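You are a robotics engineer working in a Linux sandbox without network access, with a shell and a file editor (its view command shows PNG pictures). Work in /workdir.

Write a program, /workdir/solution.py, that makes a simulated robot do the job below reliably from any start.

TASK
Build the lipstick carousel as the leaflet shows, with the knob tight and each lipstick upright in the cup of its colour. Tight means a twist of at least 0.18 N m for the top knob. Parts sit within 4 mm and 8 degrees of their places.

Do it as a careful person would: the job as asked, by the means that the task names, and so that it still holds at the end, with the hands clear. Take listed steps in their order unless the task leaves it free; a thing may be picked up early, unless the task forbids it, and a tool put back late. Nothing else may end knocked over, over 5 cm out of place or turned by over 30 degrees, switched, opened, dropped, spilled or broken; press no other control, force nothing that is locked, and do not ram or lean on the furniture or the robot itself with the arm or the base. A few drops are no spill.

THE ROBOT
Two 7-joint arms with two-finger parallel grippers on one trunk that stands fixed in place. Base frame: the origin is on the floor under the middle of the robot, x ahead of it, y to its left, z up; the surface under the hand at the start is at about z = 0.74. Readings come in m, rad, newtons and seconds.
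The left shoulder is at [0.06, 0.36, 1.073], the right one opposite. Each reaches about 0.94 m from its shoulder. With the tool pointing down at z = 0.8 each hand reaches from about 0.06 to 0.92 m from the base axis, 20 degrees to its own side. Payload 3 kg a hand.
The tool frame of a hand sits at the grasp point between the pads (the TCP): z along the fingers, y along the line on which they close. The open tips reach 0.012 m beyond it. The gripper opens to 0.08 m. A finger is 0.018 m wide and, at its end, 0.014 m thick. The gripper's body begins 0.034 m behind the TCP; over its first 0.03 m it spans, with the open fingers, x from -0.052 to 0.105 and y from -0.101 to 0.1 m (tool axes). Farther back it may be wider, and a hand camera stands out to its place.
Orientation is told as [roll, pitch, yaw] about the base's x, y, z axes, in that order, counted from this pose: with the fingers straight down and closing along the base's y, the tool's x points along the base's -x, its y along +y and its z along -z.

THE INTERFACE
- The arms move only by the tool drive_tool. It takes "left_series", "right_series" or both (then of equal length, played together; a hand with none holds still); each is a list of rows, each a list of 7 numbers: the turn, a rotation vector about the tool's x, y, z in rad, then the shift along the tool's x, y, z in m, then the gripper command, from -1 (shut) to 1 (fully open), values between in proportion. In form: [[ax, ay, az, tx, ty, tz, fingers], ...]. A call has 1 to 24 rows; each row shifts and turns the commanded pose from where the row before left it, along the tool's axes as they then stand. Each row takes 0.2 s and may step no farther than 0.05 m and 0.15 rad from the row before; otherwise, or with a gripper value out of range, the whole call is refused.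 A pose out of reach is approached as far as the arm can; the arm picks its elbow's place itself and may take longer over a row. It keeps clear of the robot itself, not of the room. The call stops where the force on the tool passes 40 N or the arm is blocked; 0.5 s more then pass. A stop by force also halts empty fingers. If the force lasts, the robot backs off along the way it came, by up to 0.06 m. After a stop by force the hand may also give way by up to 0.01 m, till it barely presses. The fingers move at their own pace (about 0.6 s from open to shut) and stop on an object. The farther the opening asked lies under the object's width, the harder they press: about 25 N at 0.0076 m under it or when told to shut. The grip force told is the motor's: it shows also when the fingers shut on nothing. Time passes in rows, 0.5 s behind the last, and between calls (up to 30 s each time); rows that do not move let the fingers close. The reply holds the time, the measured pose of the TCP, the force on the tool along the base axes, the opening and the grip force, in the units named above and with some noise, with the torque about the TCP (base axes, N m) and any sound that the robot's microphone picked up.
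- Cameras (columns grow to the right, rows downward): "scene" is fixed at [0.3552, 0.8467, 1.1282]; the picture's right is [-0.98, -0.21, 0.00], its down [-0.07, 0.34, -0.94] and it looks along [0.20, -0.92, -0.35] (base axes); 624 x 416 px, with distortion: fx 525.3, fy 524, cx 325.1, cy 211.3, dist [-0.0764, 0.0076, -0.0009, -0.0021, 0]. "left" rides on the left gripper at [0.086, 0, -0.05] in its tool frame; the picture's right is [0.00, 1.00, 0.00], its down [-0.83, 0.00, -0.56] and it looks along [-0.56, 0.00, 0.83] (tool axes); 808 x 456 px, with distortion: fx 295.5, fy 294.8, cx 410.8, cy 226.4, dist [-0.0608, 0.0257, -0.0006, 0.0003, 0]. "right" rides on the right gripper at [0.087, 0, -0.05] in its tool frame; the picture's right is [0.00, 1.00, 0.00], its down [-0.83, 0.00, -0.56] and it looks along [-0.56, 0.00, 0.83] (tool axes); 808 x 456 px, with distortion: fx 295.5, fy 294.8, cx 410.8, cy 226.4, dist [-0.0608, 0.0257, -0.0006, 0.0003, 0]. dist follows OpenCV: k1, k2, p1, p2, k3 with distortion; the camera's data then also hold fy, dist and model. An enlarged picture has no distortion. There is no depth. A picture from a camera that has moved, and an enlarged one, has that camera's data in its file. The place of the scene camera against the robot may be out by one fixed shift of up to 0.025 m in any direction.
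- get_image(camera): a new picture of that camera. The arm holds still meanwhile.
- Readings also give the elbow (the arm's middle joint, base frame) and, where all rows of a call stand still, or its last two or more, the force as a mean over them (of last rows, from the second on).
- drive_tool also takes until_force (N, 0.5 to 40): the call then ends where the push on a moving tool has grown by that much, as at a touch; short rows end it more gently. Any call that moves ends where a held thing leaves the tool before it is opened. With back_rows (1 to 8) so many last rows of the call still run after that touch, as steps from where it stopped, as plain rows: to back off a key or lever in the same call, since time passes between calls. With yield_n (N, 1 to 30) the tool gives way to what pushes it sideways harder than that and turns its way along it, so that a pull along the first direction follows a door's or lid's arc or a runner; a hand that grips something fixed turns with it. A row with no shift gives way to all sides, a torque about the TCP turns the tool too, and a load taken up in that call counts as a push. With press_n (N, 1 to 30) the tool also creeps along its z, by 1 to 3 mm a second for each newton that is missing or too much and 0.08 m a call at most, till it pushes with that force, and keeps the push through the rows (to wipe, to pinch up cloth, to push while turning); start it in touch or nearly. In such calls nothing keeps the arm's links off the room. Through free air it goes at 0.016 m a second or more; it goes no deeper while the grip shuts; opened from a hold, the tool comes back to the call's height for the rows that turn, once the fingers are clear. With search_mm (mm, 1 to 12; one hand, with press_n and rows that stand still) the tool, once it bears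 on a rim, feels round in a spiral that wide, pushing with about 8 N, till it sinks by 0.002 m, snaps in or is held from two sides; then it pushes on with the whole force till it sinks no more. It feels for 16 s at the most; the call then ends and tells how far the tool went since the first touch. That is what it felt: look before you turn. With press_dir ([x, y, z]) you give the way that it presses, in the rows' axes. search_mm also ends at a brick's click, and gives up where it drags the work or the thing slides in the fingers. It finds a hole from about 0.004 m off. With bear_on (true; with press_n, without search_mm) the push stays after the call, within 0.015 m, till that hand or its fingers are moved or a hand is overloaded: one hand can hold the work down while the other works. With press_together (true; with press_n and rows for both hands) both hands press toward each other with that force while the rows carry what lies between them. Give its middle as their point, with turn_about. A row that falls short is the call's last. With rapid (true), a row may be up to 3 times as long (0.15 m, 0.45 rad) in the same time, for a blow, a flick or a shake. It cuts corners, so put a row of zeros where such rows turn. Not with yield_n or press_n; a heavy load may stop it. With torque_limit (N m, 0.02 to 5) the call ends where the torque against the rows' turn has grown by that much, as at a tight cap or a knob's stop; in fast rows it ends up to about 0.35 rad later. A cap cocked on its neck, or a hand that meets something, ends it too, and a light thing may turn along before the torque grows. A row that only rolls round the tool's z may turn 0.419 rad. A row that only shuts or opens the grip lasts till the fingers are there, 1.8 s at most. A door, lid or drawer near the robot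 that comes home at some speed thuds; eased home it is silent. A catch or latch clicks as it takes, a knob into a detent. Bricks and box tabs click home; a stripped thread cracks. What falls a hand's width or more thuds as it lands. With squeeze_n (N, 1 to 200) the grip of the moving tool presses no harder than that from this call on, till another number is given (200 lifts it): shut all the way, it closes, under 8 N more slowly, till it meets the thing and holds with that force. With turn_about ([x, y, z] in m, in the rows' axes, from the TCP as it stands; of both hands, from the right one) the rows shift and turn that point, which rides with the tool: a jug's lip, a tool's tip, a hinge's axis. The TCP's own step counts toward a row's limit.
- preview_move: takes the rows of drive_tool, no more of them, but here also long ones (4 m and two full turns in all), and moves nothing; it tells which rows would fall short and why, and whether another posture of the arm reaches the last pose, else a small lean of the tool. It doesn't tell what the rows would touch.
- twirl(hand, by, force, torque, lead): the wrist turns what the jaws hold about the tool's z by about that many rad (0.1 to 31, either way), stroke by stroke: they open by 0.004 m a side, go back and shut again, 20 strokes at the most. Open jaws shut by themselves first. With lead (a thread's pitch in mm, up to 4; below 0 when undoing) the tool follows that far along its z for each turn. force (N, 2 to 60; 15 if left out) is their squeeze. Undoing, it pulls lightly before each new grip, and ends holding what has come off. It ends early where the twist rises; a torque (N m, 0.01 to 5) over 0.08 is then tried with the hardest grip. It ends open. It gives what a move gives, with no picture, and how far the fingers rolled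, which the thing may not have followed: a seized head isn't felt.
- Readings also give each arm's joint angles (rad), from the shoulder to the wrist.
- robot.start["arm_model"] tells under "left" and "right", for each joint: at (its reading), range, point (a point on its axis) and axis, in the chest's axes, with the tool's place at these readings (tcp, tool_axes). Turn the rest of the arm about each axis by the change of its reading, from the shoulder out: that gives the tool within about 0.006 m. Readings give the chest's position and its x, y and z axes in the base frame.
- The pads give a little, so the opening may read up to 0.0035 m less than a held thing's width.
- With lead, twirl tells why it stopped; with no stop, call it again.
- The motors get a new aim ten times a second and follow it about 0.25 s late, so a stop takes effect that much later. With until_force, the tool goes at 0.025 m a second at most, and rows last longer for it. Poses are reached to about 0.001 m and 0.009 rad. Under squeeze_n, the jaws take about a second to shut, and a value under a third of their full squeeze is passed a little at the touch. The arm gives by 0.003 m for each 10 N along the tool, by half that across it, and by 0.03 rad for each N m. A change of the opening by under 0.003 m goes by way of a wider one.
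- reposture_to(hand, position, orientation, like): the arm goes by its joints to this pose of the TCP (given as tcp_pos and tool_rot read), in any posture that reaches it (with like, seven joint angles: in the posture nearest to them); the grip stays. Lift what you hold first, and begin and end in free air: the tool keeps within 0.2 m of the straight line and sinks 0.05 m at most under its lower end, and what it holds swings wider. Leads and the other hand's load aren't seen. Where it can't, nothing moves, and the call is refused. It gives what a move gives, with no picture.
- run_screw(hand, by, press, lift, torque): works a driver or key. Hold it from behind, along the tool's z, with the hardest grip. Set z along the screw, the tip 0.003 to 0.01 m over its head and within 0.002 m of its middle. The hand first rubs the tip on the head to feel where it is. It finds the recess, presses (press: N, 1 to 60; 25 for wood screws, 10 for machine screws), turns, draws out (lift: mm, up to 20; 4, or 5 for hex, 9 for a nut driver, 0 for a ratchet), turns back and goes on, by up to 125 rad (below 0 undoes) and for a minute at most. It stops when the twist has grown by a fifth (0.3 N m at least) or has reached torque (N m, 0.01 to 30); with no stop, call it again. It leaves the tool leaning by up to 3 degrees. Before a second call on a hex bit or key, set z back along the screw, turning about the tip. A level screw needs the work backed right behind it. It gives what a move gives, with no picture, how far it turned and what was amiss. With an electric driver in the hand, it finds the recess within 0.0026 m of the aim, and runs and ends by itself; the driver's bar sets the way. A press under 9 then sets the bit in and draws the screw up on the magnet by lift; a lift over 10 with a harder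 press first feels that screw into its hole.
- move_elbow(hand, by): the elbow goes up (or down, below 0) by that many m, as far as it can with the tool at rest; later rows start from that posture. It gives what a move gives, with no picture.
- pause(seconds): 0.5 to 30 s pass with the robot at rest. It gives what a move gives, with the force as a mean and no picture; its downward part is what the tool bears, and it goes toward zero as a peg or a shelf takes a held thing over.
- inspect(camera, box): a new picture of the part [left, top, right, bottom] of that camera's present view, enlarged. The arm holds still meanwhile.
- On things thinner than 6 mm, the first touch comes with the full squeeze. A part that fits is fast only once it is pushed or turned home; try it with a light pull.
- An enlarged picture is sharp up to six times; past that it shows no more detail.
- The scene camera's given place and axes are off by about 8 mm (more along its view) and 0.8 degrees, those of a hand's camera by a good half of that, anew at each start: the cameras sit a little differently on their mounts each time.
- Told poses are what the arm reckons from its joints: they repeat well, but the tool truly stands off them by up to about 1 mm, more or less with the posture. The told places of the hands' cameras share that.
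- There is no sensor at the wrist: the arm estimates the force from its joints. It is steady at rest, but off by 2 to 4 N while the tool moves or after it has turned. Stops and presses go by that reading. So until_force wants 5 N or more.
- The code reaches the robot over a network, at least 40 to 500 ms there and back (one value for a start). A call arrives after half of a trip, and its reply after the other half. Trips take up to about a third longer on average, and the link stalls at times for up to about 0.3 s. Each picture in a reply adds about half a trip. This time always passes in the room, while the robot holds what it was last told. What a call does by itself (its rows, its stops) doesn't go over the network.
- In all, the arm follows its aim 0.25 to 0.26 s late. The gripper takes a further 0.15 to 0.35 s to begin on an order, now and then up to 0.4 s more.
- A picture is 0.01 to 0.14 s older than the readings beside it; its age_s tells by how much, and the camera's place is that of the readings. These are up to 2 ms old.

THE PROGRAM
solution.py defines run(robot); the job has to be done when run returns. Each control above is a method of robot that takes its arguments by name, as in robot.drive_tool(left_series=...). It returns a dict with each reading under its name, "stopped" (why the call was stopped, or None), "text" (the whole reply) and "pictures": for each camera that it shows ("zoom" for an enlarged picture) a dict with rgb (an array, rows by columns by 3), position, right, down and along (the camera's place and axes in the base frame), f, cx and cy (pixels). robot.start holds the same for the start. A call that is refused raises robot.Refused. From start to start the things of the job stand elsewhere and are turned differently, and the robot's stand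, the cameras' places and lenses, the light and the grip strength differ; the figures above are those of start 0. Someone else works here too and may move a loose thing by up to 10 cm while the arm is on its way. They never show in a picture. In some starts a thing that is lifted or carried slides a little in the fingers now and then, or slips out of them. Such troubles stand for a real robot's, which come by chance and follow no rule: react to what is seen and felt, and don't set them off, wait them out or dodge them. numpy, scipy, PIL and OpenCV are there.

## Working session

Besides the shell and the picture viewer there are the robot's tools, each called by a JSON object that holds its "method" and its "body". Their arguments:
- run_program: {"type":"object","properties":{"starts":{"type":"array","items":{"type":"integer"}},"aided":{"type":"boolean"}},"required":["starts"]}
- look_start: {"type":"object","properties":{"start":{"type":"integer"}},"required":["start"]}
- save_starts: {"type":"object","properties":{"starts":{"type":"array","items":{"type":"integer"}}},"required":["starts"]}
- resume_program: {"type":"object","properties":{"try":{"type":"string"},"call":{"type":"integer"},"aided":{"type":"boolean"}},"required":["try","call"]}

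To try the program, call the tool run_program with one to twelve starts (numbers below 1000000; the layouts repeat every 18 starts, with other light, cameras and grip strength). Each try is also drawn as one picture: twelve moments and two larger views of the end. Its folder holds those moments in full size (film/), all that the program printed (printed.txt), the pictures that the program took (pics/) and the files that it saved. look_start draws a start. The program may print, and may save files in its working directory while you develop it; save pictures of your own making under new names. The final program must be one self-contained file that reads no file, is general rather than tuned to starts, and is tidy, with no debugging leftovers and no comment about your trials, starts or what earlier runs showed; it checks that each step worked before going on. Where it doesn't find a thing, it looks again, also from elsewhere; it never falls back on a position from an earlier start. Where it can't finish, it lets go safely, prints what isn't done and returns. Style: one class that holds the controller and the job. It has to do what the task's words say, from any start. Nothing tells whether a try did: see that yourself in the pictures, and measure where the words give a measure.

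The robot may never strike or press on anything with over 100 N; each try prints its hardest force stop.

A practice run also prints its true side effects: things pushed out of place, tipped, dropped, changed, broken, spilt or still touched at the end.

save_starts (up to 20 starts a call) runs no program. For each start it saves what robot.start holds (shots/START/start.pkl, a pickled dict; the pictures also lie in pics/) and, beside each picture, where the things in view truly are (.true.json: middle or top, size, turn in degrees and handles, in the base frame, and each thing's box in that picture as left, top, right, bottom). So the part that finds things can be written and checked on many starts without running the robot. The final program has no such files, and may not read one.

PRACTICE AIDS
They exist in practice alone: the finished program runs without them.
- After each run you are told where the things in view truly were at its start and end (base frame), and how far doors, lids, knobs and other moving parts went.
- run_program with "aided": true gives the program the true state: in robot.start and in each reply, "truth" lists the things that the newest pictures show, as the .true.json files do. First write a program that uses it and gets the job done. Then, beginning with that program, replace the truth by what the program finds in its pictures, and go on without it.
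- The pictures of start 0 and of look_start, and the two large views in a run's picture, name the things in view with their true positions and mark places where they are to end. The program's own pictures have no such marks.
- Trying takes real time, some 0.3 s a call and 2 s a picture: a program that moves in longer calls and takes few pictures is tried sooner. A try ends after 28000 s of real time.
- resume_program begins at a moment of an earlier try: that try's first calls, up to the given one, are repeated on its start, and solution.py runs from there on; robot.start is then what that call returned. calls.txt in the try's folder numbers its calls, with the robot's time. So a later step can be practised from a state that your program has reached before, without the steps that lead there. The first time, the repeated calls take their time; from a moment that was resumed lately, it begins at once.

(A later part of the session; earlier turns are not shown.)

View /workdir/my/spots.png

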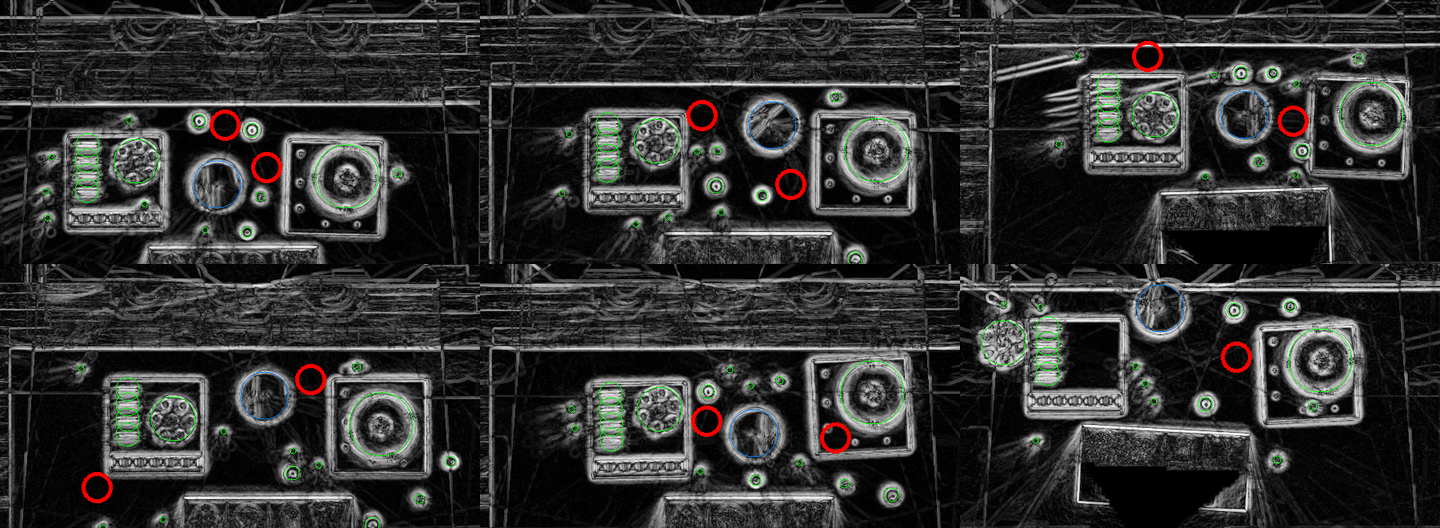

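```bash
cd /workdir && wc -l src/*.py && cat build.sh && cat src/00_head.py src/10_shapes.py
```

```text
   85 src/00_head.py
  172 src/10_shapes.py
  286 src/20_vision.py
  147 src/30_search.py
  154 src/35_plan.py
  700 src/40_job.py
 1544 total
#!/bin/sh
# ./build.sh -> solution.py with logging;  ./build.sh final -> clean solution.py
cd /workdir && cat src/[0-9]*.py dev/devtools.py > dev/sol.py
if [ "$1" = final ]; then cat src/[0-9]*.py | grep -v '#dev$' > solution.py; else cp dev/sol.py solution.py; fi
"""Builds the lipstick carousel of the leaflet with two arms and their hand cameras.

Every part has a simple model (tubes, boxes and their edges). The models are fitted to the
pictures to find the parts, to calibrate the cameras, to see how a part sits in the fingers
and to check that it has reached its place. Poses are 4 x 4 matrices in the base frame.
"""
from contextlib import suppress
from functools import cache
from heapq import heappop, heappush
from itertools import chain, combinations, islice, pairwise, product
from types import SimpleNamespace as Record

import cv2
import numpy as np
from numpy.linalg import inv, norm
from scipy.linalg import block_diag
from scipy.optimize import linear_sum_assignment
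from scipy.spatial.transform import Rotation

MM = 0.001
TURN = 2 * np.pi
TABLE = 0.74
WORK_AREA = np.array([(0.18, 1.04), (-0.66, 0.66)])
UP = np.array([0.0, 0.0, 1.0])
DOWN = np.diag([-1.0, 1.0, -1.0, 1.0])  # the tool with its fingers straight down
SHADES = ("red", "orange", "beige", "pink", "purple", "brown")  # the cups, anticlockwise


# ---------------------------------------------------------------------------- geometry

def pose(position=(0, 0, 0), turn=(0, 0, 0)):
    frame = np.eye(4)
    frame[:3, :3] = cv2.Rodrigues(np.array(turn, float))[0]
    frame[:3, 3] = position
    return frame


def spin(angle):
    return pose(turn=angle * UP)


def raised(frame, height):
    return pose(height * UP) @ frame


def carried(frame, points):
    return np.asarray(points) @ frame[:3, :3].T + frame[:3, 3]


def turn_of(frame):
    return Rotation.from_matrix(frame[:3, :3]).as_rotvec()


def yaw_of(frame):
    return np.arctan2(frame[1, 0], frame[0, 0])


def lean_of(frame):
    return np.arccos(np.clip(frame[2, 2], -1, 1))


def is_lying(thing):
    return lean_of(thing.pose) > TURN / 8


def wrapped(angle, period=TURN):
    return (angle + period / 2) % period - period / 2


def nudged(frame, step):
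    """The frame shifted by step[:3] and turned about its origin by step[3:], in base axes."""
    result = pose(turn=step[3:]) @ frame
    result[:3, 3] = frame[:3, 3] + step[:3]
    return result


def among(thing, things):
    return any(thing is other for other in things)


def spaced(low, high, pitch, least=1):
    count = max(least, int(round((high - low) / pitch)))
    return low + (np.arange(count) + 0.5) * (high - low) / count


# ------------------------------------------------------------------ models of the parts
# Sizes are given in mm. A model consists of these tables, one row for each item:
#   tubes: x, y, bore, radius, low, high       boxes: middle, half size, slope about y
#   edges: point, direction                    walls: x, y, radius, z, slope of the normal
#   skin: point, normal, colour                cloud: point
COLUMNS = dict(tubes=(6, 0), boxes=(6, 1), edges=(3, 3), walls=(4, 1), skin=(3, 4), cloud=(3, 0))

# Warmth, magenta and brightness against the table's (see tone), and the brightness's spread.
COLOURS = dict(
    red=(0.53, 0.68, -0.7, 0.45), orange=(0.53, 0.14, -0.25, 0.4), beige=(0.19, 0.1, 0.0, 0.35),
    pink=(0.15, 0.44, 0.0, 0.4), purple=(-0.07, 0.68, -0.5, 0.45), brown=(0.27, 0.17, -0.8, 0.35),
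    rose=(0.115, 0.215, 0.1, 0.45), white=(0.025, 0.085, 0.05, 0.5), brass=(0.28, -0.06, -0.3, 0.5),
    steel=(0.005, 0.085, -0.1, 0.55), black=(0.0, 0.1, -1.15, 0.4))


def compass(count):
    return [(np.cos(angle), np.sin(angle)) for angle in spaced(0, TURN, TURN / count)]


def ring(radius, z, x=0, y=0):
    around = compass(int(np.clip(3 * radius, 20, 120)))
    return dict(edges=[(x + radius * c, y + radius * s, z, -s, c, 0) for c, s in around])


def line(start, end, pitch=2.5):
    along = np.subtract(end, start)
    return dict(edges=[(*(start + share * along), *(along / norm(along)))
                       for share in spaced(0, 1, pitch / norm(along))])


def tube(colour, radius, low, high, bore=0, x=0, y=0):
    tint = list(COLOURS).index(colour)
    tall = high - low > 5
    middle = (radius + bore) / 2
    skin = [(x + middle * c, y + middle * s, high, 0, 0, 1, tint) for c, s in compass(10)]
    skin += [(x + radius * c, y + radius * s, z, c, s, 0, tint)
             for z in spaced(low, high, 20) for c, s in compass(10) if tall]
    profile = [(radius, z) for z in (low, *spaced(low, high, 3), high)]
    profile += [(r, high) for r in spaced(bore, radius, 3)]
    cloud = [(x + r * c, y + r * s, z) for r, z in profile for c, s in compass(4 * int(r / 2 + 2))]
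    return dict(tubes=[(x, y, bore, radius, low, high)], skin=skin, cloud=cloud,
                walls=[(x, y, radius, z, 0) for z in spaced(low + 1, high - 1, 2.5) if tall])


def dome(colour, radius, low):
    tint = list(COLOURS).index(colour)
    levels = [(radius * np.cos(slope), low + radius * np.sin(slope), slope)
              for slope in spaced(0, 1.3, 0.05)]
    skin = [(r * c, r * s, z, c * np.cos(slope), s * np.cos(slope), np.sin(slope), tint)
            for r, z, slope in levels[8::8] for c, s in compass(8)]
    return dict(tubes=[(0, 0, 0, r, low, z) for r, z, _ in levels[6::6]], skin=skin,
                walls=[(0, 0, *level) for level in levels],
                cloud=[(r * c, r * s, z) for r, z, _ in levels[::5] for c, s in compass(24)])


def box(xs, ys, zs, colour=None, slope=0.0):
    """A box between the given limits, then sloped about the y axis."""
    axes = pose(turn=(0, slope, 0))[:3, :3]
    middle, half = np.mean([xs, ys, zs], axis=1), np.ptp([xs, ys, zs], axis=1) / 2
    grid = np.stack(np.meshgrid(*(np.linspace(-h, h, int(h / 2 + 2)) for h in half)), -1)
    solid = dict(boxes=[(*(axes @ middle), *half, slope)],
                 cloud=(middle + grid[(abs(grid) == half).any(-1)]) @ axes.T)
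    if colour:
        thin = np.eye(3)[np.argmin(half)]
        ticks = [(-h, h) if flat else spaced(-h, h, 2 * h / 3) for h, flat in zip(half, thin)]
        solid["skin"] = [(*(axes @ (middle + offset)), *(axes @ (thin * np.sign(offset))),
                          list(COLOURS).index(colour)) for offset in product(*ticks)]
    return solid


def model(*pieces, period=0.0):
    """Joins pieces to a model in metres, which looks the same again after a turn by period."""
    shape = Record(period=period)
    for name, (lengths, others) in COLUMNS.items():
        rows = np.vstack([np.reshape(piece.get(name, ()), (-1, lengths + others))
                          for piece in pieces])
        setattr(shape, name, rows * np.r_[np.full(lengths, MM), np.ones(others)])
    shape.middle = (shape.cloud.min(0) + shape.cloud.max(0)) / 2
    shape.size = norm(shape.cloud - shape.middle, axis=1).max()
    shape.radius = norm(shape.cloud[:, :2], axis=1).max()
    shape.height = shape.cloud[:, 2].max()
    return shape


def slot_ribs():
    for quarter, side, (inner, outer) in product(range(4), (-1, 1), ((15, 23), (71, 79))):
        frame = spin(quarter * TURN / 4)
        yield box(*carried(frame, [(inner, 2.4 * side, 4), (outer, 5.5 * side, 23)]).T)
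        yield line(*carried(frame, [(inner, 5.5 * side, 24), (outer, 5.5 * side, 24)]), 1)
        yield line(*carried(frame, [(inner, 2.4 * side, 22), (outer, 2.4 * side, 22)]), 1)


def cup_place(shade):
    return carried(spin(SHADES.index(shade) * TURN / 6), (43, 0, 4))


def cups():
    for shade in SHADES:
        x, y, floor = cup_place(shade)
        yield from (tube(shade, 13.2, floor, 24, 10.1, x, y), ring(13.25, 24, x, y),
                    ring(13.2, floor, x, y), ring(10.1, 22.4, x, y))


def lipstick(shade):
    return model(tube("brass", 9.25, 0, 26.5), tube(shade, 9.25, 26.5, 72),
                 ring(9.25, 0.3), ring(9.25, 26.6), ring(9.15, 71.1))


def divider():
    half = [(24, 0), (30.9, 0), (30.9, 34), (30.3, 37.1), (28.6, 39.7), (26, 41.4), (23, 42), (0, 42)]
    return model(box((-31, 31), (-2, 2), (0, 42), "white"),
                 *(line((side * x, y, z), (side * next_x, y, next_z)) for side in (-1, 1)
                   for y in (-2, 2) for (x, z), (next_x, next_z) in pairwise(half)), period=TURN / 2)


def leaflet():
    slope, side, foot, head = TURN / 12, 210, 6, 303
    corners = carried(pose(turn=(0, slope, 0)),
                      [(0, -side, foot), (0, side, foot), (0, side, head), (0, -side, head)])
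    return model(box((0, 3), (-side, side), (foot, head), "white", slope),
                 *(line(corners[k - 1], corners[k], 8) for k in range(4)), period=TURN)


MODELS = {
    "leaflet": leaflet(),
    "base": model(tube("white", 61.9, 0, 16.5), ring(61.9, 16.1),
                  tube("brass", 5.9, 16.5, 146.4), ring(5.9, 17.4), ring(5.9, 146.4),
                  tube("brass", 3.9, 146.4, 164), ring(3, 163.8)),
    "bearing": model(tube("steel", 19.8, 0, 9, 6.5), ring(19.85, 8.9), ring(8, 9),
                     *(ring(19.8, z) for z in (0, 2.8, 6.2))),
    "large turntable": model(tube("rose", 81.9, 0, 4, 6.5), tube("rose", 81.9, 0, 24, 78.8),
                             ring(81.9, 24), ring(78.8, 24), ring(81.9, 1),
                             tube("rose", 15, 4, 46, 6.5), ring(14.9, 46), ring(6.4, 45),
                             *slot_ribs(), period=TURN / 4),
    "divider": divider(),
    "sleeve": model(tube("brass", 11.8, 0, 22, 6.5), ring(11.8, 22), ring(11.9, 0), ring(8, 22)),
    "small turntable": model(tube("white", 57.9, 0, 4, 6.5), ring(57.9, 3.9), *cups(),
                             tube("white", 12, 4, 42, 6.5), ring(11.9, 42), ring(6.4, 41.2),
                             period=TURN),
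    "washer": model(tube("black", 14.8, 0, 8, 4.5), ring(14.9, 7.9), ring(14.7, 0.3),
                    ring(4.5, 7.8)),
    "knob": model(tube("brass", 13, 0, 11.8), dome("brass", 13, 11.8), ring(12.9, 0.2)),
    **{shade + " lipstick": lipstick(shade) for shade in SHADES},
}

CAMERA_TILT = 0.5965
CAMERA_MOUNT = pose((0.0863, 0, -0.0503), (0, -CAMERA_TILT, 0)) @ spin(TURN / 4)


@cache
def gripper(opening, margin=0):
    """Model of a hand in its tool frame, grown by a margin except at its pads and tips (mm)."""
    taper = [(9, 15.5, (5, 12)), (9, 18.5, (-6, 5)), (10, 22, (-18, -6)), (11, 27, (-34, -18))]
    fingers = [box((-half - margin, half + margin),
                   side * (opening / 2 + np.array([0, thickness + margin])), zs)
               for side, (half, thickness, zs) in product((-1, 1), taper)]
    body = [[(-20, 20), (-102, 102), (-42, -34)], [(-25, 25), (-102, 102), (-66, -42)],
            [(-32, 32), (-102, 102), (-104, -66)], [(-52, -30), (-16, 16), (-86, -46)],
            [(30, 80), (-6, 6), (-100, -72)], [(-45, 45), (-90, 90), (-145, -104)]]
    camera = np.add([[37.4], [0], [-105.2]], (-14.5 - margin, 14.5 + margin))
    return model(*fingers, box(*camera, slope=-CAMERA_TILT),
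                 *(box(*np.add(limits, (-margin, margin))) for limits in body))


@cache
def wrist(side, margin=0):
    """Points on the housing of a wrist, in the frame that wrist_frame gives."""
    radius = 52 + 2 * margin
    return MM * np.array([(88 + radius * c, side * y, -208 + radius * s) for c, s in compass(48)
                          for y in spaced(-130 - 2 * margin, 55 + 2 * margin, 7)])
```

```bash
cd /workdir && cat src/20_vision.py
```

```text
# ---------------------------------------------------------------------------- pictures

def lens_of(picture):
    return np.array([[picture["f"], 0, picture["cx"]],
                     [0, picture.get("fy", picture["f"]), picture["cy"]], [0, 0, 1]], float)


def told_camera(picture):
    axes = np.column_stack([picture["right"], picture["down"], picture["along"]])
    return pose(picture["position"], Rotation.from_matrix(axes).as_rotvec())


def make_view(picture, arm, screens):
    """A picture without distortion; screens are the hands and their loads as they stood."""
    lens, rgb = lens_of(picture), np.ascontiguousarray(picture["rgb"], np.uint8)
    if picture.get("dist") is not None:
        maps = cv2.initUndistortRectifyMap(lens, np.array(picture["dist"], float), None, lens,
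                                           rgb.shape[1::-1], cv2.CV_32FC1)
        rgb = cv2.remap(rgb, *maps, cv2.INTER_CUBIC, borderMode=cv2.BORDER_REPLICATE)
    return Record(arm=arm, rgb=rgb, lens=lens, told=told_camera(picture), screens=screens,
                  fields={}, tints=[])


def camera_of(view):
    return pose(view.arm.shift) @ view.told @ view.arm.mount_error


def project(view, points):
    """Pixels and depths of points."""
    rays = carried(inv(camera_of(view)), points) @ view.lens.T
    return rays[..., :2] / np.maximum(rays[..., 2:], MM), rays[..., 2]


def sample(image, pixels):
    grid = np.asarray(pixels, np.float32).reshape(len(pixels), -1, 2)
    return cv2.remap(image, grid, None, cv2.INTER_LINEAR).reshape(*np.shape(pixels)[:-1], -1)


def hidden_by(shape, frame, points, eye, grow):
    """Tells which points a model hides from the eye, with its solids grown by a margin."""
    back = inv(frame)
    start = carried(back, points)[:, None]
    ray = 0.8 * (carried(back, eye) - start) + 1e-9  # ends short of the camera's own housing
    x, y, bore, radius, low, high = shape.tubes.T
    dx, dy, flat = start[..., 0] - x, start[..., 1] - y, ray[..., 0] ** 2 + ray[..., 1] ** 2
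    nearest = -(dx * ray[..., 0] + dy * ray[..., 1]) / flat
    outer, inner = (np.sqrt(np.maximum(nearest ** 2 + (r ** 2 - dx ** 2 - dy ** 2) / flat, 0))
                    for r in (radius + grow, np.where(bore > 0, bore - grow, 0)))
    ends = [(z - start[..., 2]) / ray[..., 2] for z in (low - grow, high + grow)]
    enter = np.maximum(np.maximum(np.minimum(*ends), nearest - outer), 0)
    leave = np.minimum(np.minimum(np.maximum(*ends), nearest + outer), 1)
    hidden = ((enter < leave) & ((enter < nearest - inner) | (leave > nearest + inner))).any(1)
    for slope in set(shape.boxes[:, 6]):
        boxes, axes = shape.boxes[shape.boxes[:, 6] == slope], pose(turn=(0, slope, 0))[:3, :3]
        ends = [(boxes[:, :3] + side * (boxes[:, 3:6] + grow) - start @ axes) / (ray @ axes)
                for side in (-1, 1)]
        hidden |= (np.minimum(*ends).max(2).clip(0) < np.maximum(*ends).min(2).clip(max=1)).any(1)
    return hidden


def in_sight(points, thing, view, others):
    pixels, depth = project(view, points)
    seen = (depth > 0.03) & ((pixels > 6) & (pixels < np.subtract(view.rgb.shape[1::-1], 7))).all(1)
    eye, middle = camera_of(view)[:3, 3], carried(thing.pose, thing.shape.middle)
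    screens = [(thing.shape, thing.pose, -0.6 * MM)]
    for other in others + [screen for screen in view.screens if screen.shape is not thing.shape]:
        offset, ray = carried(other.pose, other.shape.middle) - middle, eye - middle
        aside = norm(offset - ray * np.clip(offset @ ray / (ray @ ray), 0, 1))
        if other is not thing and aside < other.shape.size + thing.shape.size:
            screens.append((other.shape, other.pose, 0.8 * MM))
    for shape, frame, grow in screens:
        seen[seen] = ~hidden_by(shape, frame, points[seen], eye, grow)
    return seen


def outline(thing, view, others):
    """The visible edge points of a thing, and the edges' normals in the picture."""
    camera = camera_of(view)
    eye = carried(inv(thing.pose), camera[:3, 3])
    points = [thing.shape.edges[:, :3]]
    normals = [np.cross(points[0] - eye, thing.shape.edges[:, 3:])]
    x, y, radius, z, slope = thing.shape.walls.T
    grazing = (radius - np.tan(slope) * (eye[2] - z)) / np.hypot(eye[0] - x, eye[1] - y)
    for side in (-1, 1):
        angle = np.arctan2(eye[1] - y, eye[0] - x) + side * np.arccos(grazing.clip(-1, 1))
        cos, sin = np.cos(angle), np.sin(angle)
        points.append(np.c_[x + radius * cos, y + radius * sin, z][abs(grazing) < 1])
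        normals.append(np.c_[cos, sin, np.tan(slope)][abs(grazing) < 1])
    points = carried(thing.pose, np.vstack(points))
    normals = np.vstack(normals) @ thing.pose[:3, :3].T @ camera[:3, :2]
    seen = in_sight(points, thing, view, others)
    return points[seen], normals[seen] / (norm(normals[seen], axis=1, keepdims=True) + 1e-12)


def edge_field(image):
    """Edge energy in units of the grain: two channels for its direction, one for its sum."""
    image = cv2.GaussianBlur(image.astype(np.float32), (0, 0), 0.7)
    dx, dy = (cv2.Scharr(image, -1, *order, scale=1 / 32) for order in ((1, 0), (0, 1)))
    xx, yy, xy, light = (cv2.transform(part, np.ones((1, 3))) for part in
                         (dx * dx, dy * dy, dx * dy, image))
    energy = xx + yy
    grain = 8 * np.median(np.r_[energy[light > 0][::7], 0]) + (0.004 * light) ** 2 + 0.1
    return cv2.merge([(xx - yy) / grain, 2 * xy / grain, energy / grain])


def edge_response(view, level, pixels, normals):
    """Energy of the edges that have these normals, and its share of all there is."""
    if level not in view.fields:
        image = view.rgb.astype(np.float32)
        for _ in range(level):
            image = cv2.pyrDown(image)
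        view.fields[level] = edge_field(image)
    field = sample(view.fields[level], pixels / 2 ** level)
    nx, ny = (normals[..., axis].reshape(len(pixels), -1) for axis in (0, 1))
    energy = field[..., 0] * (nx * nx - ny * ny) + field[..., 1] * 2 * nx * ny
    return energy, energy / (field[..., 2] + 1)


def level_for(view, depth, grain):
    """How often a view has to be halved for a pixel to cover about this length."""
    return int(np.clip(np.round(np.log2(grain * view.lens[0, 0] / np.mean(depth))), 0, 4))


def tone(rgb):
    """Warmth, magenta and brightness of pixels, on a logarithmic scale."""
    mix = np.array([[3, 3, 2], [0, -6, 2], [-3, 3, 2]], np.float32) / 6
    return np.log(np.asarray(rgb, np.float32) + 8) @ mix


def table_tone(views):
    """The tone of the table, the greenest large surface; it tells a camera's cast and gain."""
    grid = list(product(spaced(*WORK_AREA[0], 0.01), spaced(*WORK_AREA[1], 0.01), [TABLE]))
    rgb = np.vstack([sample(view.rgb, project(view, grid)[0]) for view in views])
    tones = tone(rgb[rgb.min(1) > 20])
    low, high = np.percentile(tones[:, 1], (8, 28))
    return np.median(tones[(tones[:, 1] >= low) & (tones[:, 1] <= high)], 0)


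def likeness(tones, tints):
    """From 0 to 1: how well tones, taken against the table's, suit colours of the models."""
    colour = np.array(list(COLOURS.values()), np.float32)[tints]
    hue = colour[..., 0] + 1j * (colour[..., 1] - 0.08)
    off = tones - colour[..., :3]
    aside = (off[..., 0] + 1j * off[..., 1]) * (abs(hue) / hue)
    misfit = ((aside.real / (0.03 + 0.28 * abs(hue))) ** 2
              + (aside.imag / (0.03 + 0.06 * abs(hue))) ** 2 + (off[..., 2] / colour[..., 3]) ** 2)
    return 1 / (1 + (misfit / 5) ** 2)


# ----------------------------------------------------------------------- fitting models

def edge_offsets(thing, view, others, spread):
    """Finds a thing's edges in a view, up to spread (m) from where its pose puts them.

    Returns the edge points, the directions in which they are off, how far, and their weights.
    """
    points, normals = outline(thing, view, others)
    if len(points) < 8:
        return None
    pixels, depth = project(view, points)
    level = level_for(view, depth, min(spread / 3, max(spread / 8, MM)))
    start, metres = pixels, depth / view.lens[0, 0]
    reach = int(spread / metres.mean() / 2 ** level)
    if spread > 2.5 * MM and reach > 1:
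        shifts = np.array(list(product(range(-reach, reach + 1), repeat=2)))
        support = edge_response(view, level, pixels[:, None] + shifts * 2 ** level, normals)[1]
        support = support.mean(0) * (1 - 0.15 * (shifts ** 2).sum(1) / reach ** 2)
        start = pixels + shifts[np.argmax(support)] * 2 ** level
    steps = np.arange(-4, 5)
    probes = start[:, None] + normals[:, None] * steps[:, None] * 2 ** level
    energy, share = edge_response(view, level, probes, normals)
    strength = np.sqrt(energy.clip(0))
    before, here, after = strength[:, :-2], strength[:, 1:-1], strength[:, 2:]
    merit = ((here > before) & (here >= after)) * share[:, 1:-1].clip(0)
    best = np.arange(len(points)), np.argmax(merit * here ** 0.5 / (4 + steps[1:-1] ** 2), 1)
    peak = steps[1:-1] + (after - before) / np.maximum(2 * (2 * here - before - after), 1e-6)
    found = start + normals * peak[best].clip(-4, 4)[:, None] * 2 ** level
    rays = (found - view.lens[:2, 2]) / view.lens.diagonal()[:2]
    ways = np.c_[normals, -(normals * rays).sum(1)] @ camera_of(view)[:3, :3].T
    noise = np.hypot(0.4 * metres * 2 ** level, 0.1 * MM)
    return Record(points=points, ways=ways, noise=noise, weight=merit[best] ** 2,
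                  offset=((found - pixels) * normals).sum(1) * metres)


def fit(groups, views, others, spread, cameras=()):
    """Moves things until their edges lie on those in the views, from up to spread (m) away.

    Each group holds things that move alike, and their slack: how far they may be expected to
    shift and turn (m and rad, base axes, or a 6 x 6 root of the covariance). Each item of
    cameras holds an arm to calibrate alongside, and the slack of its mount_error and shift.
    """
    roots = [np.diag(slack) if np.ndim(slack) == 1 else slack for _, slack in [*groups, *cameras]]
    shares = np.split(block_diag(*roots), np.cumsum([len(root) for root in roots]))
    things = {id(thing): thing for members, _ in groups for thing in members}.values()
    things = [(thing, thing.pose, sum(share for share, (members, _) in zip(shares, groups)
                                      if among(thing, members))) for thing in things]
    arms = [(arm, arm.mount_error, arm.shift, share)
            for (arm, _), share in zip(cameras, shares[len(groups):])]

    def assume(state):
        for thing, start, share in things:
            thing.pose = nudged(start, share @ state)
        for arm, mount_error, shift, share in arms:
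            change = share @ state
            arm.mount_error = mount_error @ pose(change[:3], change[3:6])
            arm.shift = shift + change[6:]

    def equations(width):
        yield shares[0][:0], [], [], []
        for (thing, _, share), view in product(things, views):
            seen = edge_offsets(thing, view, others, width)
            if seen is None:
                continue
            slopes = np.c_[seen.ways, np.cross(seen.points - thing.pose[:3, 3], seen.ways)] @ share
            for arm, _, _, share in arms:
                if arm is view.arm:
                    axes, eye = camera_of(view)[:3, :3], camera_of(view)[:3, 3]
                    levers = np.cross(seen.points - eye, seen.ways)
                    slopes -= np.c_[seen.ways @ axes, levers @ axes, seen.ways] @ share
            yield slopes, seen.offset, seen.noise, seen.weight / np.sqrt(len(seen.points))

    def descend(widths):
        state = np.zeros(shares[0].shape[1])
        for width in widths:
            assume(state)
            slopes, offset, noise, weight = map(np.concatenate, zip(*equations(width)))
            step = np.zeros(len(state))
            for tolerance in (width, width / 2, width / 4, 0):
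                misfit = (offset - slopes @ step) / np.maximum(1.5 * noise, tolerance)
                support = weight / (1 + misfit ** 2)
                weighted = slopes.T * support / noise ** 2
                step = np.linalg.solve(weighted @ slopes + np.eye(len(state)),
                                       weighted @ offset - state)
            state += step
        return Record(state=state, support=support.sum())

    fine = [2 * MM, MM, 0.7 * MM]
    coarse = [width for width in (spread, spread / 2.5) if width > 2.5 * MM]
    assume(max(descend(fine), descend(coarse + fine), key=lambda end: end.support).state)


def skin_tones(thing, view, others):
    """Tones of a thing's surface where it faces the camera, and the colours it should have."""
    points = carried(thing.pose, thing.shape.skin[:, :3])
    rays = camera_of(view)[:3, 3] - points
    facing = (thing.shape.skin[:, 3:6] @ thing.pose[:3, :3].T * rays).sum(1) / norm(rays, axis=1)
    seen = (facing > 0.25) & in_sight(points, thing, view, others)
    tones = tone(sample(view.rgb, project(view, points)[0])) - view.arm.table_tone
    return tones[seen], thing.shape.skin[seen, 6].astype(int)


def match(thing, views, others):
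    """How well the views bear out a thing's pose (0 to 1), and how much of it they show."""
    edges, colours = [np.zeros(0)], [np.zeros(0)]
    for view in views:
        points, normals = outline(thing, view, others)
        if len(points):
            pixels, depth = project(view, points)
            level = level_for(view, depth, 0.5 * MM)
            edges.append(edge_response(view, level, pixels[:, None], normals)[1][:, 0])
            colours.append(likeness(*skin_tones(thing, view, others)))
    edges, colours = np.concatenate(edges), np.concatenate(colours)
    edge, colour = edges.sum() / (len(edges) + 4), (colours.sum() + 0.5) / (len(colours) + 1)
    return Record(score=max(edge, 0) * np.sqrt(colour), edge=edge, colour=colour,
                  shown=len(edges) / (len(thing.shape.edges) + 2 * len(thing.shape.walls)))


def turn_to_fit(thing, views):
    """Turns a thing about its own axis to where its edges and colours suit the views best."""
    shape = thing.shape
    frames = [thing.pose @ spin(angle)
              for angle in spaced(-shape.period / 2, shape.period / 2, MM / shape.radius)]
    edges, ahead, skin = (np.array([carried(frame, points) for frame in frames]) for points in (
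        shape.edges[:, :3], shape.edges[:, :3] + 0.1 * MM * shape.edges[:, 3:], shape.skin[:, :3]))
    total = 0
    for view in views:
        pixels, depth = project(view, edges)
        normals = (project(view, ahead)[0] - pixels)[..., ::-1] * (1, -1)
        normals /= norm(normals, axis=-1, keepdims=True) + 1e-12
        level = level_for(view, depth.clip(0.03), 0.7 * MM)
        tones = tone(sample(view.rgb, project(view, skin)[0])) - view.arm.table_tone
        total += (edge_response(view, level, pixels, normals)[1].mean(1)
                  + 0.3 * likeness(tones, shape.skin[:, 6].astype(int)).mean(1))
    thing.pose = frames[np.argmax(total)]
```

```bash
cd /workdir && cat src/30_search.py
```

```text
# ----------------------------------------------------------------------- finding things

GRID = 2 * MM


def tinted(view, tint):
    """A picture of how well each pixel suits a colour of the models, from 0 to 255."""
    if not view.tints:
        tones = tone(cv2.resize(view.rgb, None, fx=0.5, fy=0.5)) - view.arm.table_tone
        view.tints = [np.uint8(255 * likeness(tones, k)) for k in range(len(COLOURS))]
    return cv2.resize(view.tints[tint], view.rgb.shape[1::-1])


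def evidence_maps(views, others, area):
    """Returns a function that maps the edges or a colour at a height, as the views agree."""
    xs, ys = np.meshgrid(*(np.arange(low, high, GRID) for low, high in area))
    size, coarse = xs.shape[::-1], np.dstack([xs, ys, 0 * xs])[2::5, 2::5]

    def from_above(view, image, z):
        plane = [[GRID, 0, area[0][0]], [0, GRID, area[1][0]], [0, 0, z], [0, 0, 1]]
        return cv2.warpPerspective(image, view.lens @ inv(camera_of(view))[:3] @ plane, size,
                                   flags=cv2.INTER_LINEAR | cv2.WARP_INVERSE_MAP)

    @cache
    def trust(index, z):
        view, points = views[index], coarse.reshape(-1, 3) + z * UP
        eye = camera_of(view)[:3, 3]
        seen = sample(view.rgb, project(view, coarse + z * UP)[0]).any(2).ravel()
        for screen in view.screens + [other for other in others if other.name == "leaflet"]:
            seen[seen] = ~hidden_by(screen.shape, screen.pose, points[seen], eye, 0)
        weight = seen / (1 + (norm((points - eye)[:, :2], axis=1) / 0.3) ** 2)
        return weight.reshape(coarse.shape[:2]).astype(np.float32)

    @cache
    def evidence(z, tint):
        total, weights = 0, 0.1
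        for index, view in enumerate(views):
            if tint is None:
                field = edge_field(from_above(view, view.rgb, z))
                value = (field[..., 0] + 1j * field[..., 1]) / (field[..., 2] + 1)
            else:
                value = from_above(view, tinted(view, tint), z) / np.float32(255)
            weight = cv2.resize(trust(index, z), size)
            total, weights = total + weight * value, weights + weight
        return total / weights if tint is None else np.float16(total / weights)

    return evidence


def likelihood(shape, rest, evidence, stride):
    """Maps how well a model in a resting pose suits the evidence at each place of the area."""
    ways, edges = shape.edges[:, 3:] @ rest[:3, :3].T, carried(rest, shape.edges[:, :3])
    level = (abs(ways[:, 2]) < 0.1) & (edges[:, 2] > TABLE + 3 * MM)
    level &= ~hidden_by(shape, rest, edges, 100 * UP, -0.6 * MM)
    cores = carried(rest, shape.skin[:, :3] - 2 * MM * shape.skin[:, 3:6])
    probes = [(edges[k], None, -complex(ways[k, 0], -ways[k, 1]) ** 2)
              for k in np.flatnonzero(level)[::level.sum() // 40 + 1]]
    probes += [(cores[k], int(shape.skin[k, 6]), 1.0)
               for k in range(0, len(cores), len(cores) // 50 + 1)]
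    total = None
    for (x, y, z), tint, factor in probes:
        down, right = round(y / GRID), round(x / GRID)
        layer = evidence(round(z / 0.008 + 0.25) * 0.008, tint)
        if total is None:
            total = np.zeros(np.floor_divide(layer.shape, stride), np.float32)
        layer = layer[down % stride::stride, right % stride::stride]
        source, target = (tuple(slice(max(sign * k, 0), max(n + min(sign * k, 0), 0)) for k, n in
                                zip((down // stride, right // stride), total.shape))
                          for sign in (1, -1))
        total[target] += (layer[source] * factor).real
    return total / len(probes)


def likely_poses(shape, rests, evidence, area):
    """Yields poses on the table, from those at which the evidence suits a model best."""
    stride = 2 if shape.size > 0.05 else 1
    maps = np.array([likelihood(shape, rest, evidence, stride) for rest in rests])
    best = maps.max(0)
    while best.max() > max(0.4 * maps.max(), 0.15):
        row, column = np.unravel_index(np.argmax(best), best.shape)
        place = np.array(area)[:, 0] + GRID * stride * np.array([column, row])
        yield pose((*place, 0)) @ rests[np.argmax(maps[:, row, column])]
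        cv2.circle(best, (int(column), int(row)), int(max(0.6 * shape.size, 0.02) / GRID / stride),
                   0, -1)


def lying_pose(name):
    """A part on its side at height 0, with its top toward x."""
    frame = pose(turn=(0, TURN / 4, 0)) @ spin(TURN / 4) @ pose(-MODELS[name].middle)
    return raised(frame, -carried(frame, MODELS[name].cloud)[:, 2].min())


def resting_poses(name, level, fallen):
    """Yields a list of poses for each way in which a part may rest on a level."""
    shape = MODELS[name]
    angles = (spaced(-0.3, 0.3, 0.024) if name == "leaflet"
              else spaced(0, shape.period, 5 * MM / shape.radius))
    yield [raised(spin(angle), level) for angle in angles]
    if fallen and name.endswith(("divider", "sleeve", "knob", "lipstick")):
        yield [raised(spin(angle), level) @ lying_pose(name)
               for angle in spaced(0, TURN, 6 * MM / shape.size)]


def overlap(thing, other):
    """Whether the middle of one thing lies in the other."""
    middle = carried(thing.pose, thing.shape.middle)
    if other.name == "leaflet":
        x, y, _ = carried(inv(other.pose), middle)
        return x > 0 and abs(y) < other.shape.cloud[:, 1].max()
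    x, y, z = carried(inv(other.pose), middle)
    inside = np.hypot(x, y) < other.shape.radius + 0.005 and -0.02 < z < other.shape.height + 0.04
    return inside and (other.name != "divider" or abs(y) < 0.012)


def table_slack(thing, shift=0.005, rise=0.003):
    return [shift, shift, rise, 0, 0, 0.1 if thing.shape.period or is_lying(thing) else 0]


def search(wanted, views, others, area=WORK_AREA, spread=0.005, least=0.42, level=TABLE,
           fallen=False):
    """Looks for the wanted things in the views, and gives a pose to each one that it finds."""
    evidence, sites = evidence_maps(views, others, area), []
    names = [thing.name for thing in wanted]
    for name, rests in ((name, rests) for name in dict.fromkeys(names)
                        for rests in resting_poses(name, level, fallen)):
        offers = (Record(name=name, shape=MODELS[name], pose=guess)
                  for guess in likely_poses(MODELS[name], rests, evidence, area))
        free = (offer for offer in offers if not any(overlap(offer, other) for other in others))
        for offer in islice(free, 2 * names.count(name) + 3):
            fit([([offer], table_slack(offer, spread))], views, others, spread)
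            if name.endswith("turntable") and match(offer, views, others).score > 0.2:
                turn_to_fit(offer, views)
                fit([([offer], table_slack(offer, spread))], views, others, spread)
            offer.score = match(offer, views, others).score
            DEBUG(offer, match(offer, views, others))  #dev
            if offer.score > least and not any(overlap(offer, other) for other in others):
                site = next((site for site in sites if overlap(offer, site[0])), None)
                sites.append([offer]) if site is None else site.append(offer)
    choices = [[max(site, key=lambda offer: offer.score * (offer.name == name)) for site in sites]
               for name in names]
    scores = np.array([[offer.score * (offer.name == name) for offer in row]
                       for name, row in zip(names, choices)])
    for row, column in zip(*linear_sum_assignment(scores, maximize=True)):
        if scores[row, column]:
            wanted[row].pose = choices[row][column].pose
```

```bash
cd /workdir && cat src/35_plan.py
```

```text
# ---------------------------------------------------------------------------- planning

CHART = np.array([(0.0, 1.25), (-0.85, 0.85)])
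FOLDED, STRETCHED = 0.19, 0.715  # how near and how far the wrist gets from the shoulder
TWIST = 2.78  # of the last joint, either way from the middle of its range

# Where a part is gripped: how far off its middle, the fingertips' height on it, its width (mm).
GRIPS = {"bearing": (0, 1.5, 39.6), "large turntable": (0, 29, 30), "divider": (20, 23.5, 4),
         "lying divider": (0, 18, 62), "sleeve": (0, 6, 23.6), "small turntable": (0, 26.5, 24),
         "washer": (0, 1.5, 29.6), "knob": (0, 2, 26),
         **{shade + " lipstick": (0, 55, 18.5) for shade in SHADES}}


def grip_on(thing):
    sizes = GRIPS.get("lying " * bool(is_lying(thing)) + thing.name, GRIPS[thing.name])
    return Record(**dict(zip(("offset", "tips", "width"), np.multiply(sizes, MM))))


def cells(points):
    limits = np.round(np.ptp(CHART, axis=1) / MM)
    return tuple(((points[:, :2] - CHART[:, 0]) / MM + 0.5).clip(0, limits).astype(int).T)


def relief(things, wide=False):
    """Map of the heights of the table and the things, which are a little or much widened."""
    heights = np.full(np.add(cells(CHART.T[1:]), 1).ravel(), TABLE - MM, np.float32)
    for thing in things:
        points = carried(thing.pose, thing.shape.cloud)
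        np.maximum.at(heights, cells(points), points[:, 2])
    brush = np.ones((41, 41)) if wide else cv2.getStructuringElement(cv2.MORPH_ELLIPSE, (5, 5))
    return cv2.dilate(heights, np.uint8(brush))


def wrist_frame(arm, position, axis):
    """The frame with this origin and z axis whose x axis points back along the forearm."""
    across = np.cross(axis, arm.shoulder - position)
    axes = np.c_[np.cross(across, axis), across, axis]
    return np.vstack([np.c_[axes / norm(axes, axis=0), position], (0, 0, 0, 1)])


def posture(arm, tool):
    """How far an arm is stretched and its last joint twisted for a pose of the tool."""
    frame = wrist_frame(arm, tool[:3, 3], tool[:3, 2])
    return (norm(carried(frame, (0.088, 0, -0.208)) - arm.shoulder),
            wrapped(yaw_of(inv(frame) @ tool) - arm.side * TURN / 8))


def between(arm, start, goal, share):
    """A pose on the way from start to goal, turned the way round that the wrist allows."""
    blend = (1 - share) * start + share * goal
    twist = (1 - share) * posture(arm, start)[1] + share * posture(arm, goal)[1]
    return wrist_frame(arm, blend[:3, 3], blend[:3, 2]) @ spin(twist + arm.side * TURN / 8)


def intrusion(heights, arm, tool, opening, margin=0, load=()):
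    """How deep a hand, its wrist and its load reach into a relief; below 0 where they are clear."""
    points = np.vstack([
        carried(tool, np.vstack([gripper(round(opening / MM), margin).cloud, *load])),
        carried(wrist_frame(arm, tool[:3, 3], tool[:3, 2]), wrist(arm.side, margin))])
    return (heights[cells(points)] - points[:, 2]).max()


def strain(arm, tool):
    """Cost of a pose for an arm, infinite where it is out of reach."""
    stretch, twist = posture(arm, tool)
    if not FOLDED + 0.03 < stretch < STRETCHED or abs(twist) > TWIST or tool[2, 2] > -0.55:
        return np.inf
    return (80 * max(stretch - 0.69, 0.245 - stretch, 0)
            + 0.1 * abs(twist) + 3 * max(abs(twist) - 2.4, 0))


def crowding(heights, arm, tool, opening):
    """Cost of a pose by how near the hand comes to things, infinite where it meets one."""
    for margin, cost in ((12, 0), (6, 0.4), (3, 1.2), (0, 3)):
        if intrusion(heights, arm, tool, opening, margin) <= 0:
            return cost
    return np.inf


def clutter_cost(clutter, tool, opening):
    """Cost of fingertips that come down near the table where the pictures show a rim or a peg."""
    tips = carried(tool, [(x, side * (opening / 2 + y), 0.012) for side in (-1, 1)
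                          for x in spaced(-0.014, 0.014, GRID) for y in spaced(0.002, 0.02, GRID)])
    edges = sample(clutter, (tips[:, :2] - WORK_AREA[:, 0]) / GRID)
    return 14 * np.mean(edges ** 2) * (tips[:, 2].min() < TABLE + 0.014)


def holds(thing, grip):
    """Yields the poses that the tool may have on a thing, each with a cost."""
    yaws, fall = np.radians(range(0, 360, 180 if grip.offset else 5)), 0
    if is_lying(thing):
        yaws, fall = [np.arctan2(-thing.pose[2, 1], -thing.pose[2, 0])], TURN / 4
    tilts = np.radians([0, 6, -6, 12, -12, 20, -20, 28, 35, 40, 45, 50, 55])
    for x, yaw, tilt in product({grip.offset, -grip.offset}, yaws, tilts):
        for short in {0, 0.01 * np.sin(tilt) * (tilt - fall > 0.4 and thing.shape.height > 0.02)}:
            hold = pose((x, 0, 0), yaw * UP) @ pose((short, 0, 0), (0, tilt - fall, 0)) @ DOWN
            yield 5 * abs(tilt) + 100 * short, raised(hold, grip.tips - lowest_tip(hold))


def lowest_tip(tool):
    return carried(tool, [(-0.009, 0, 0.012), (0.009, 0, 0.012)])[:, 2].min()


def is_squat(thing):
    return thing.shape.height < 0.03


def approaches(thing, grip):
    """Costs and openings with which the fingers may come down, and how the tool stands off:
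    a squat part in a tight corner can be swept in by one finger as they shut.
    """
    sweeps = [(3 + abs(share), 0.08, pose((0, share * (0.037 - grip.width / 2), 0)))
              for share in (-1, -0.5, 0.5, 1) if is_squat(thing)]
    return [(0, grip.width + 0.014, np.eye(4)), (0.5, grip.width + 0.008, np.eye(4)), *sweeps]


def release_opening(grip):
    return grip.width + 0.007


def fall_height(heights, arm, tool, grip):
    """How far above its seat a thing has to be let go for the hand to keep clear."""
    opening = release_opening(grip)
    return max(intrusion(heights, arm, tool, opening) > 0 and
               intrusion(heights, arm, tool, opening, 3), 0)


def cheapest(options):
    """Each option yields its costs one by one and returns a plan; only the leading one is
    worked on. The result's cost is infinite where no option is possible.
    """
    queue = [(0, number, option) for number, option in enumerate(options)]
    while queue[0][0] < np.inf:
        cost, number, option = heappop(queue)
        try:
            heappush(queue, (cost + next(option), number, option))
        except StopIteration as end:
            return Record(cost=cost, **end.value)
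    return Record(cost=np.inf)


def free_spot(thing, others, clutter):
    """A bare spot between the things on the table, with room for a hand and in easy reach."""
    spots = np.array([(share * a.pose + (1 - share) * b.pose)[:2, 3]
                      for a, b in combinations(others, 2) for share in (0.25, 0.5, 0.75)])
    heights = relief([other for other in others if other is not thing]) - TABLE
    room = [cv2.distanceTransform(np.uint8(heights < level), cv2.DIST_L2, 3)[cells(spots)] / need
            for level, need in ((0, 70), (0.04, 130), (0.1, 220))]
    rough = sample(cv2.blur(clutter ** 2, (35, 35)), (spots - WORK_AREA[:, 0]) / GRID)[:, 0]
    handy = (0.5, np.copysign(0.25, thing.pose[1, 3]))
    merit = np.min(room, axis=0).clip(max=1) - 5 * rough - 0.7 * norm(spots - handy, axis=1)
    return pose((*spots[np.argmax(merit)], TABLE))
```

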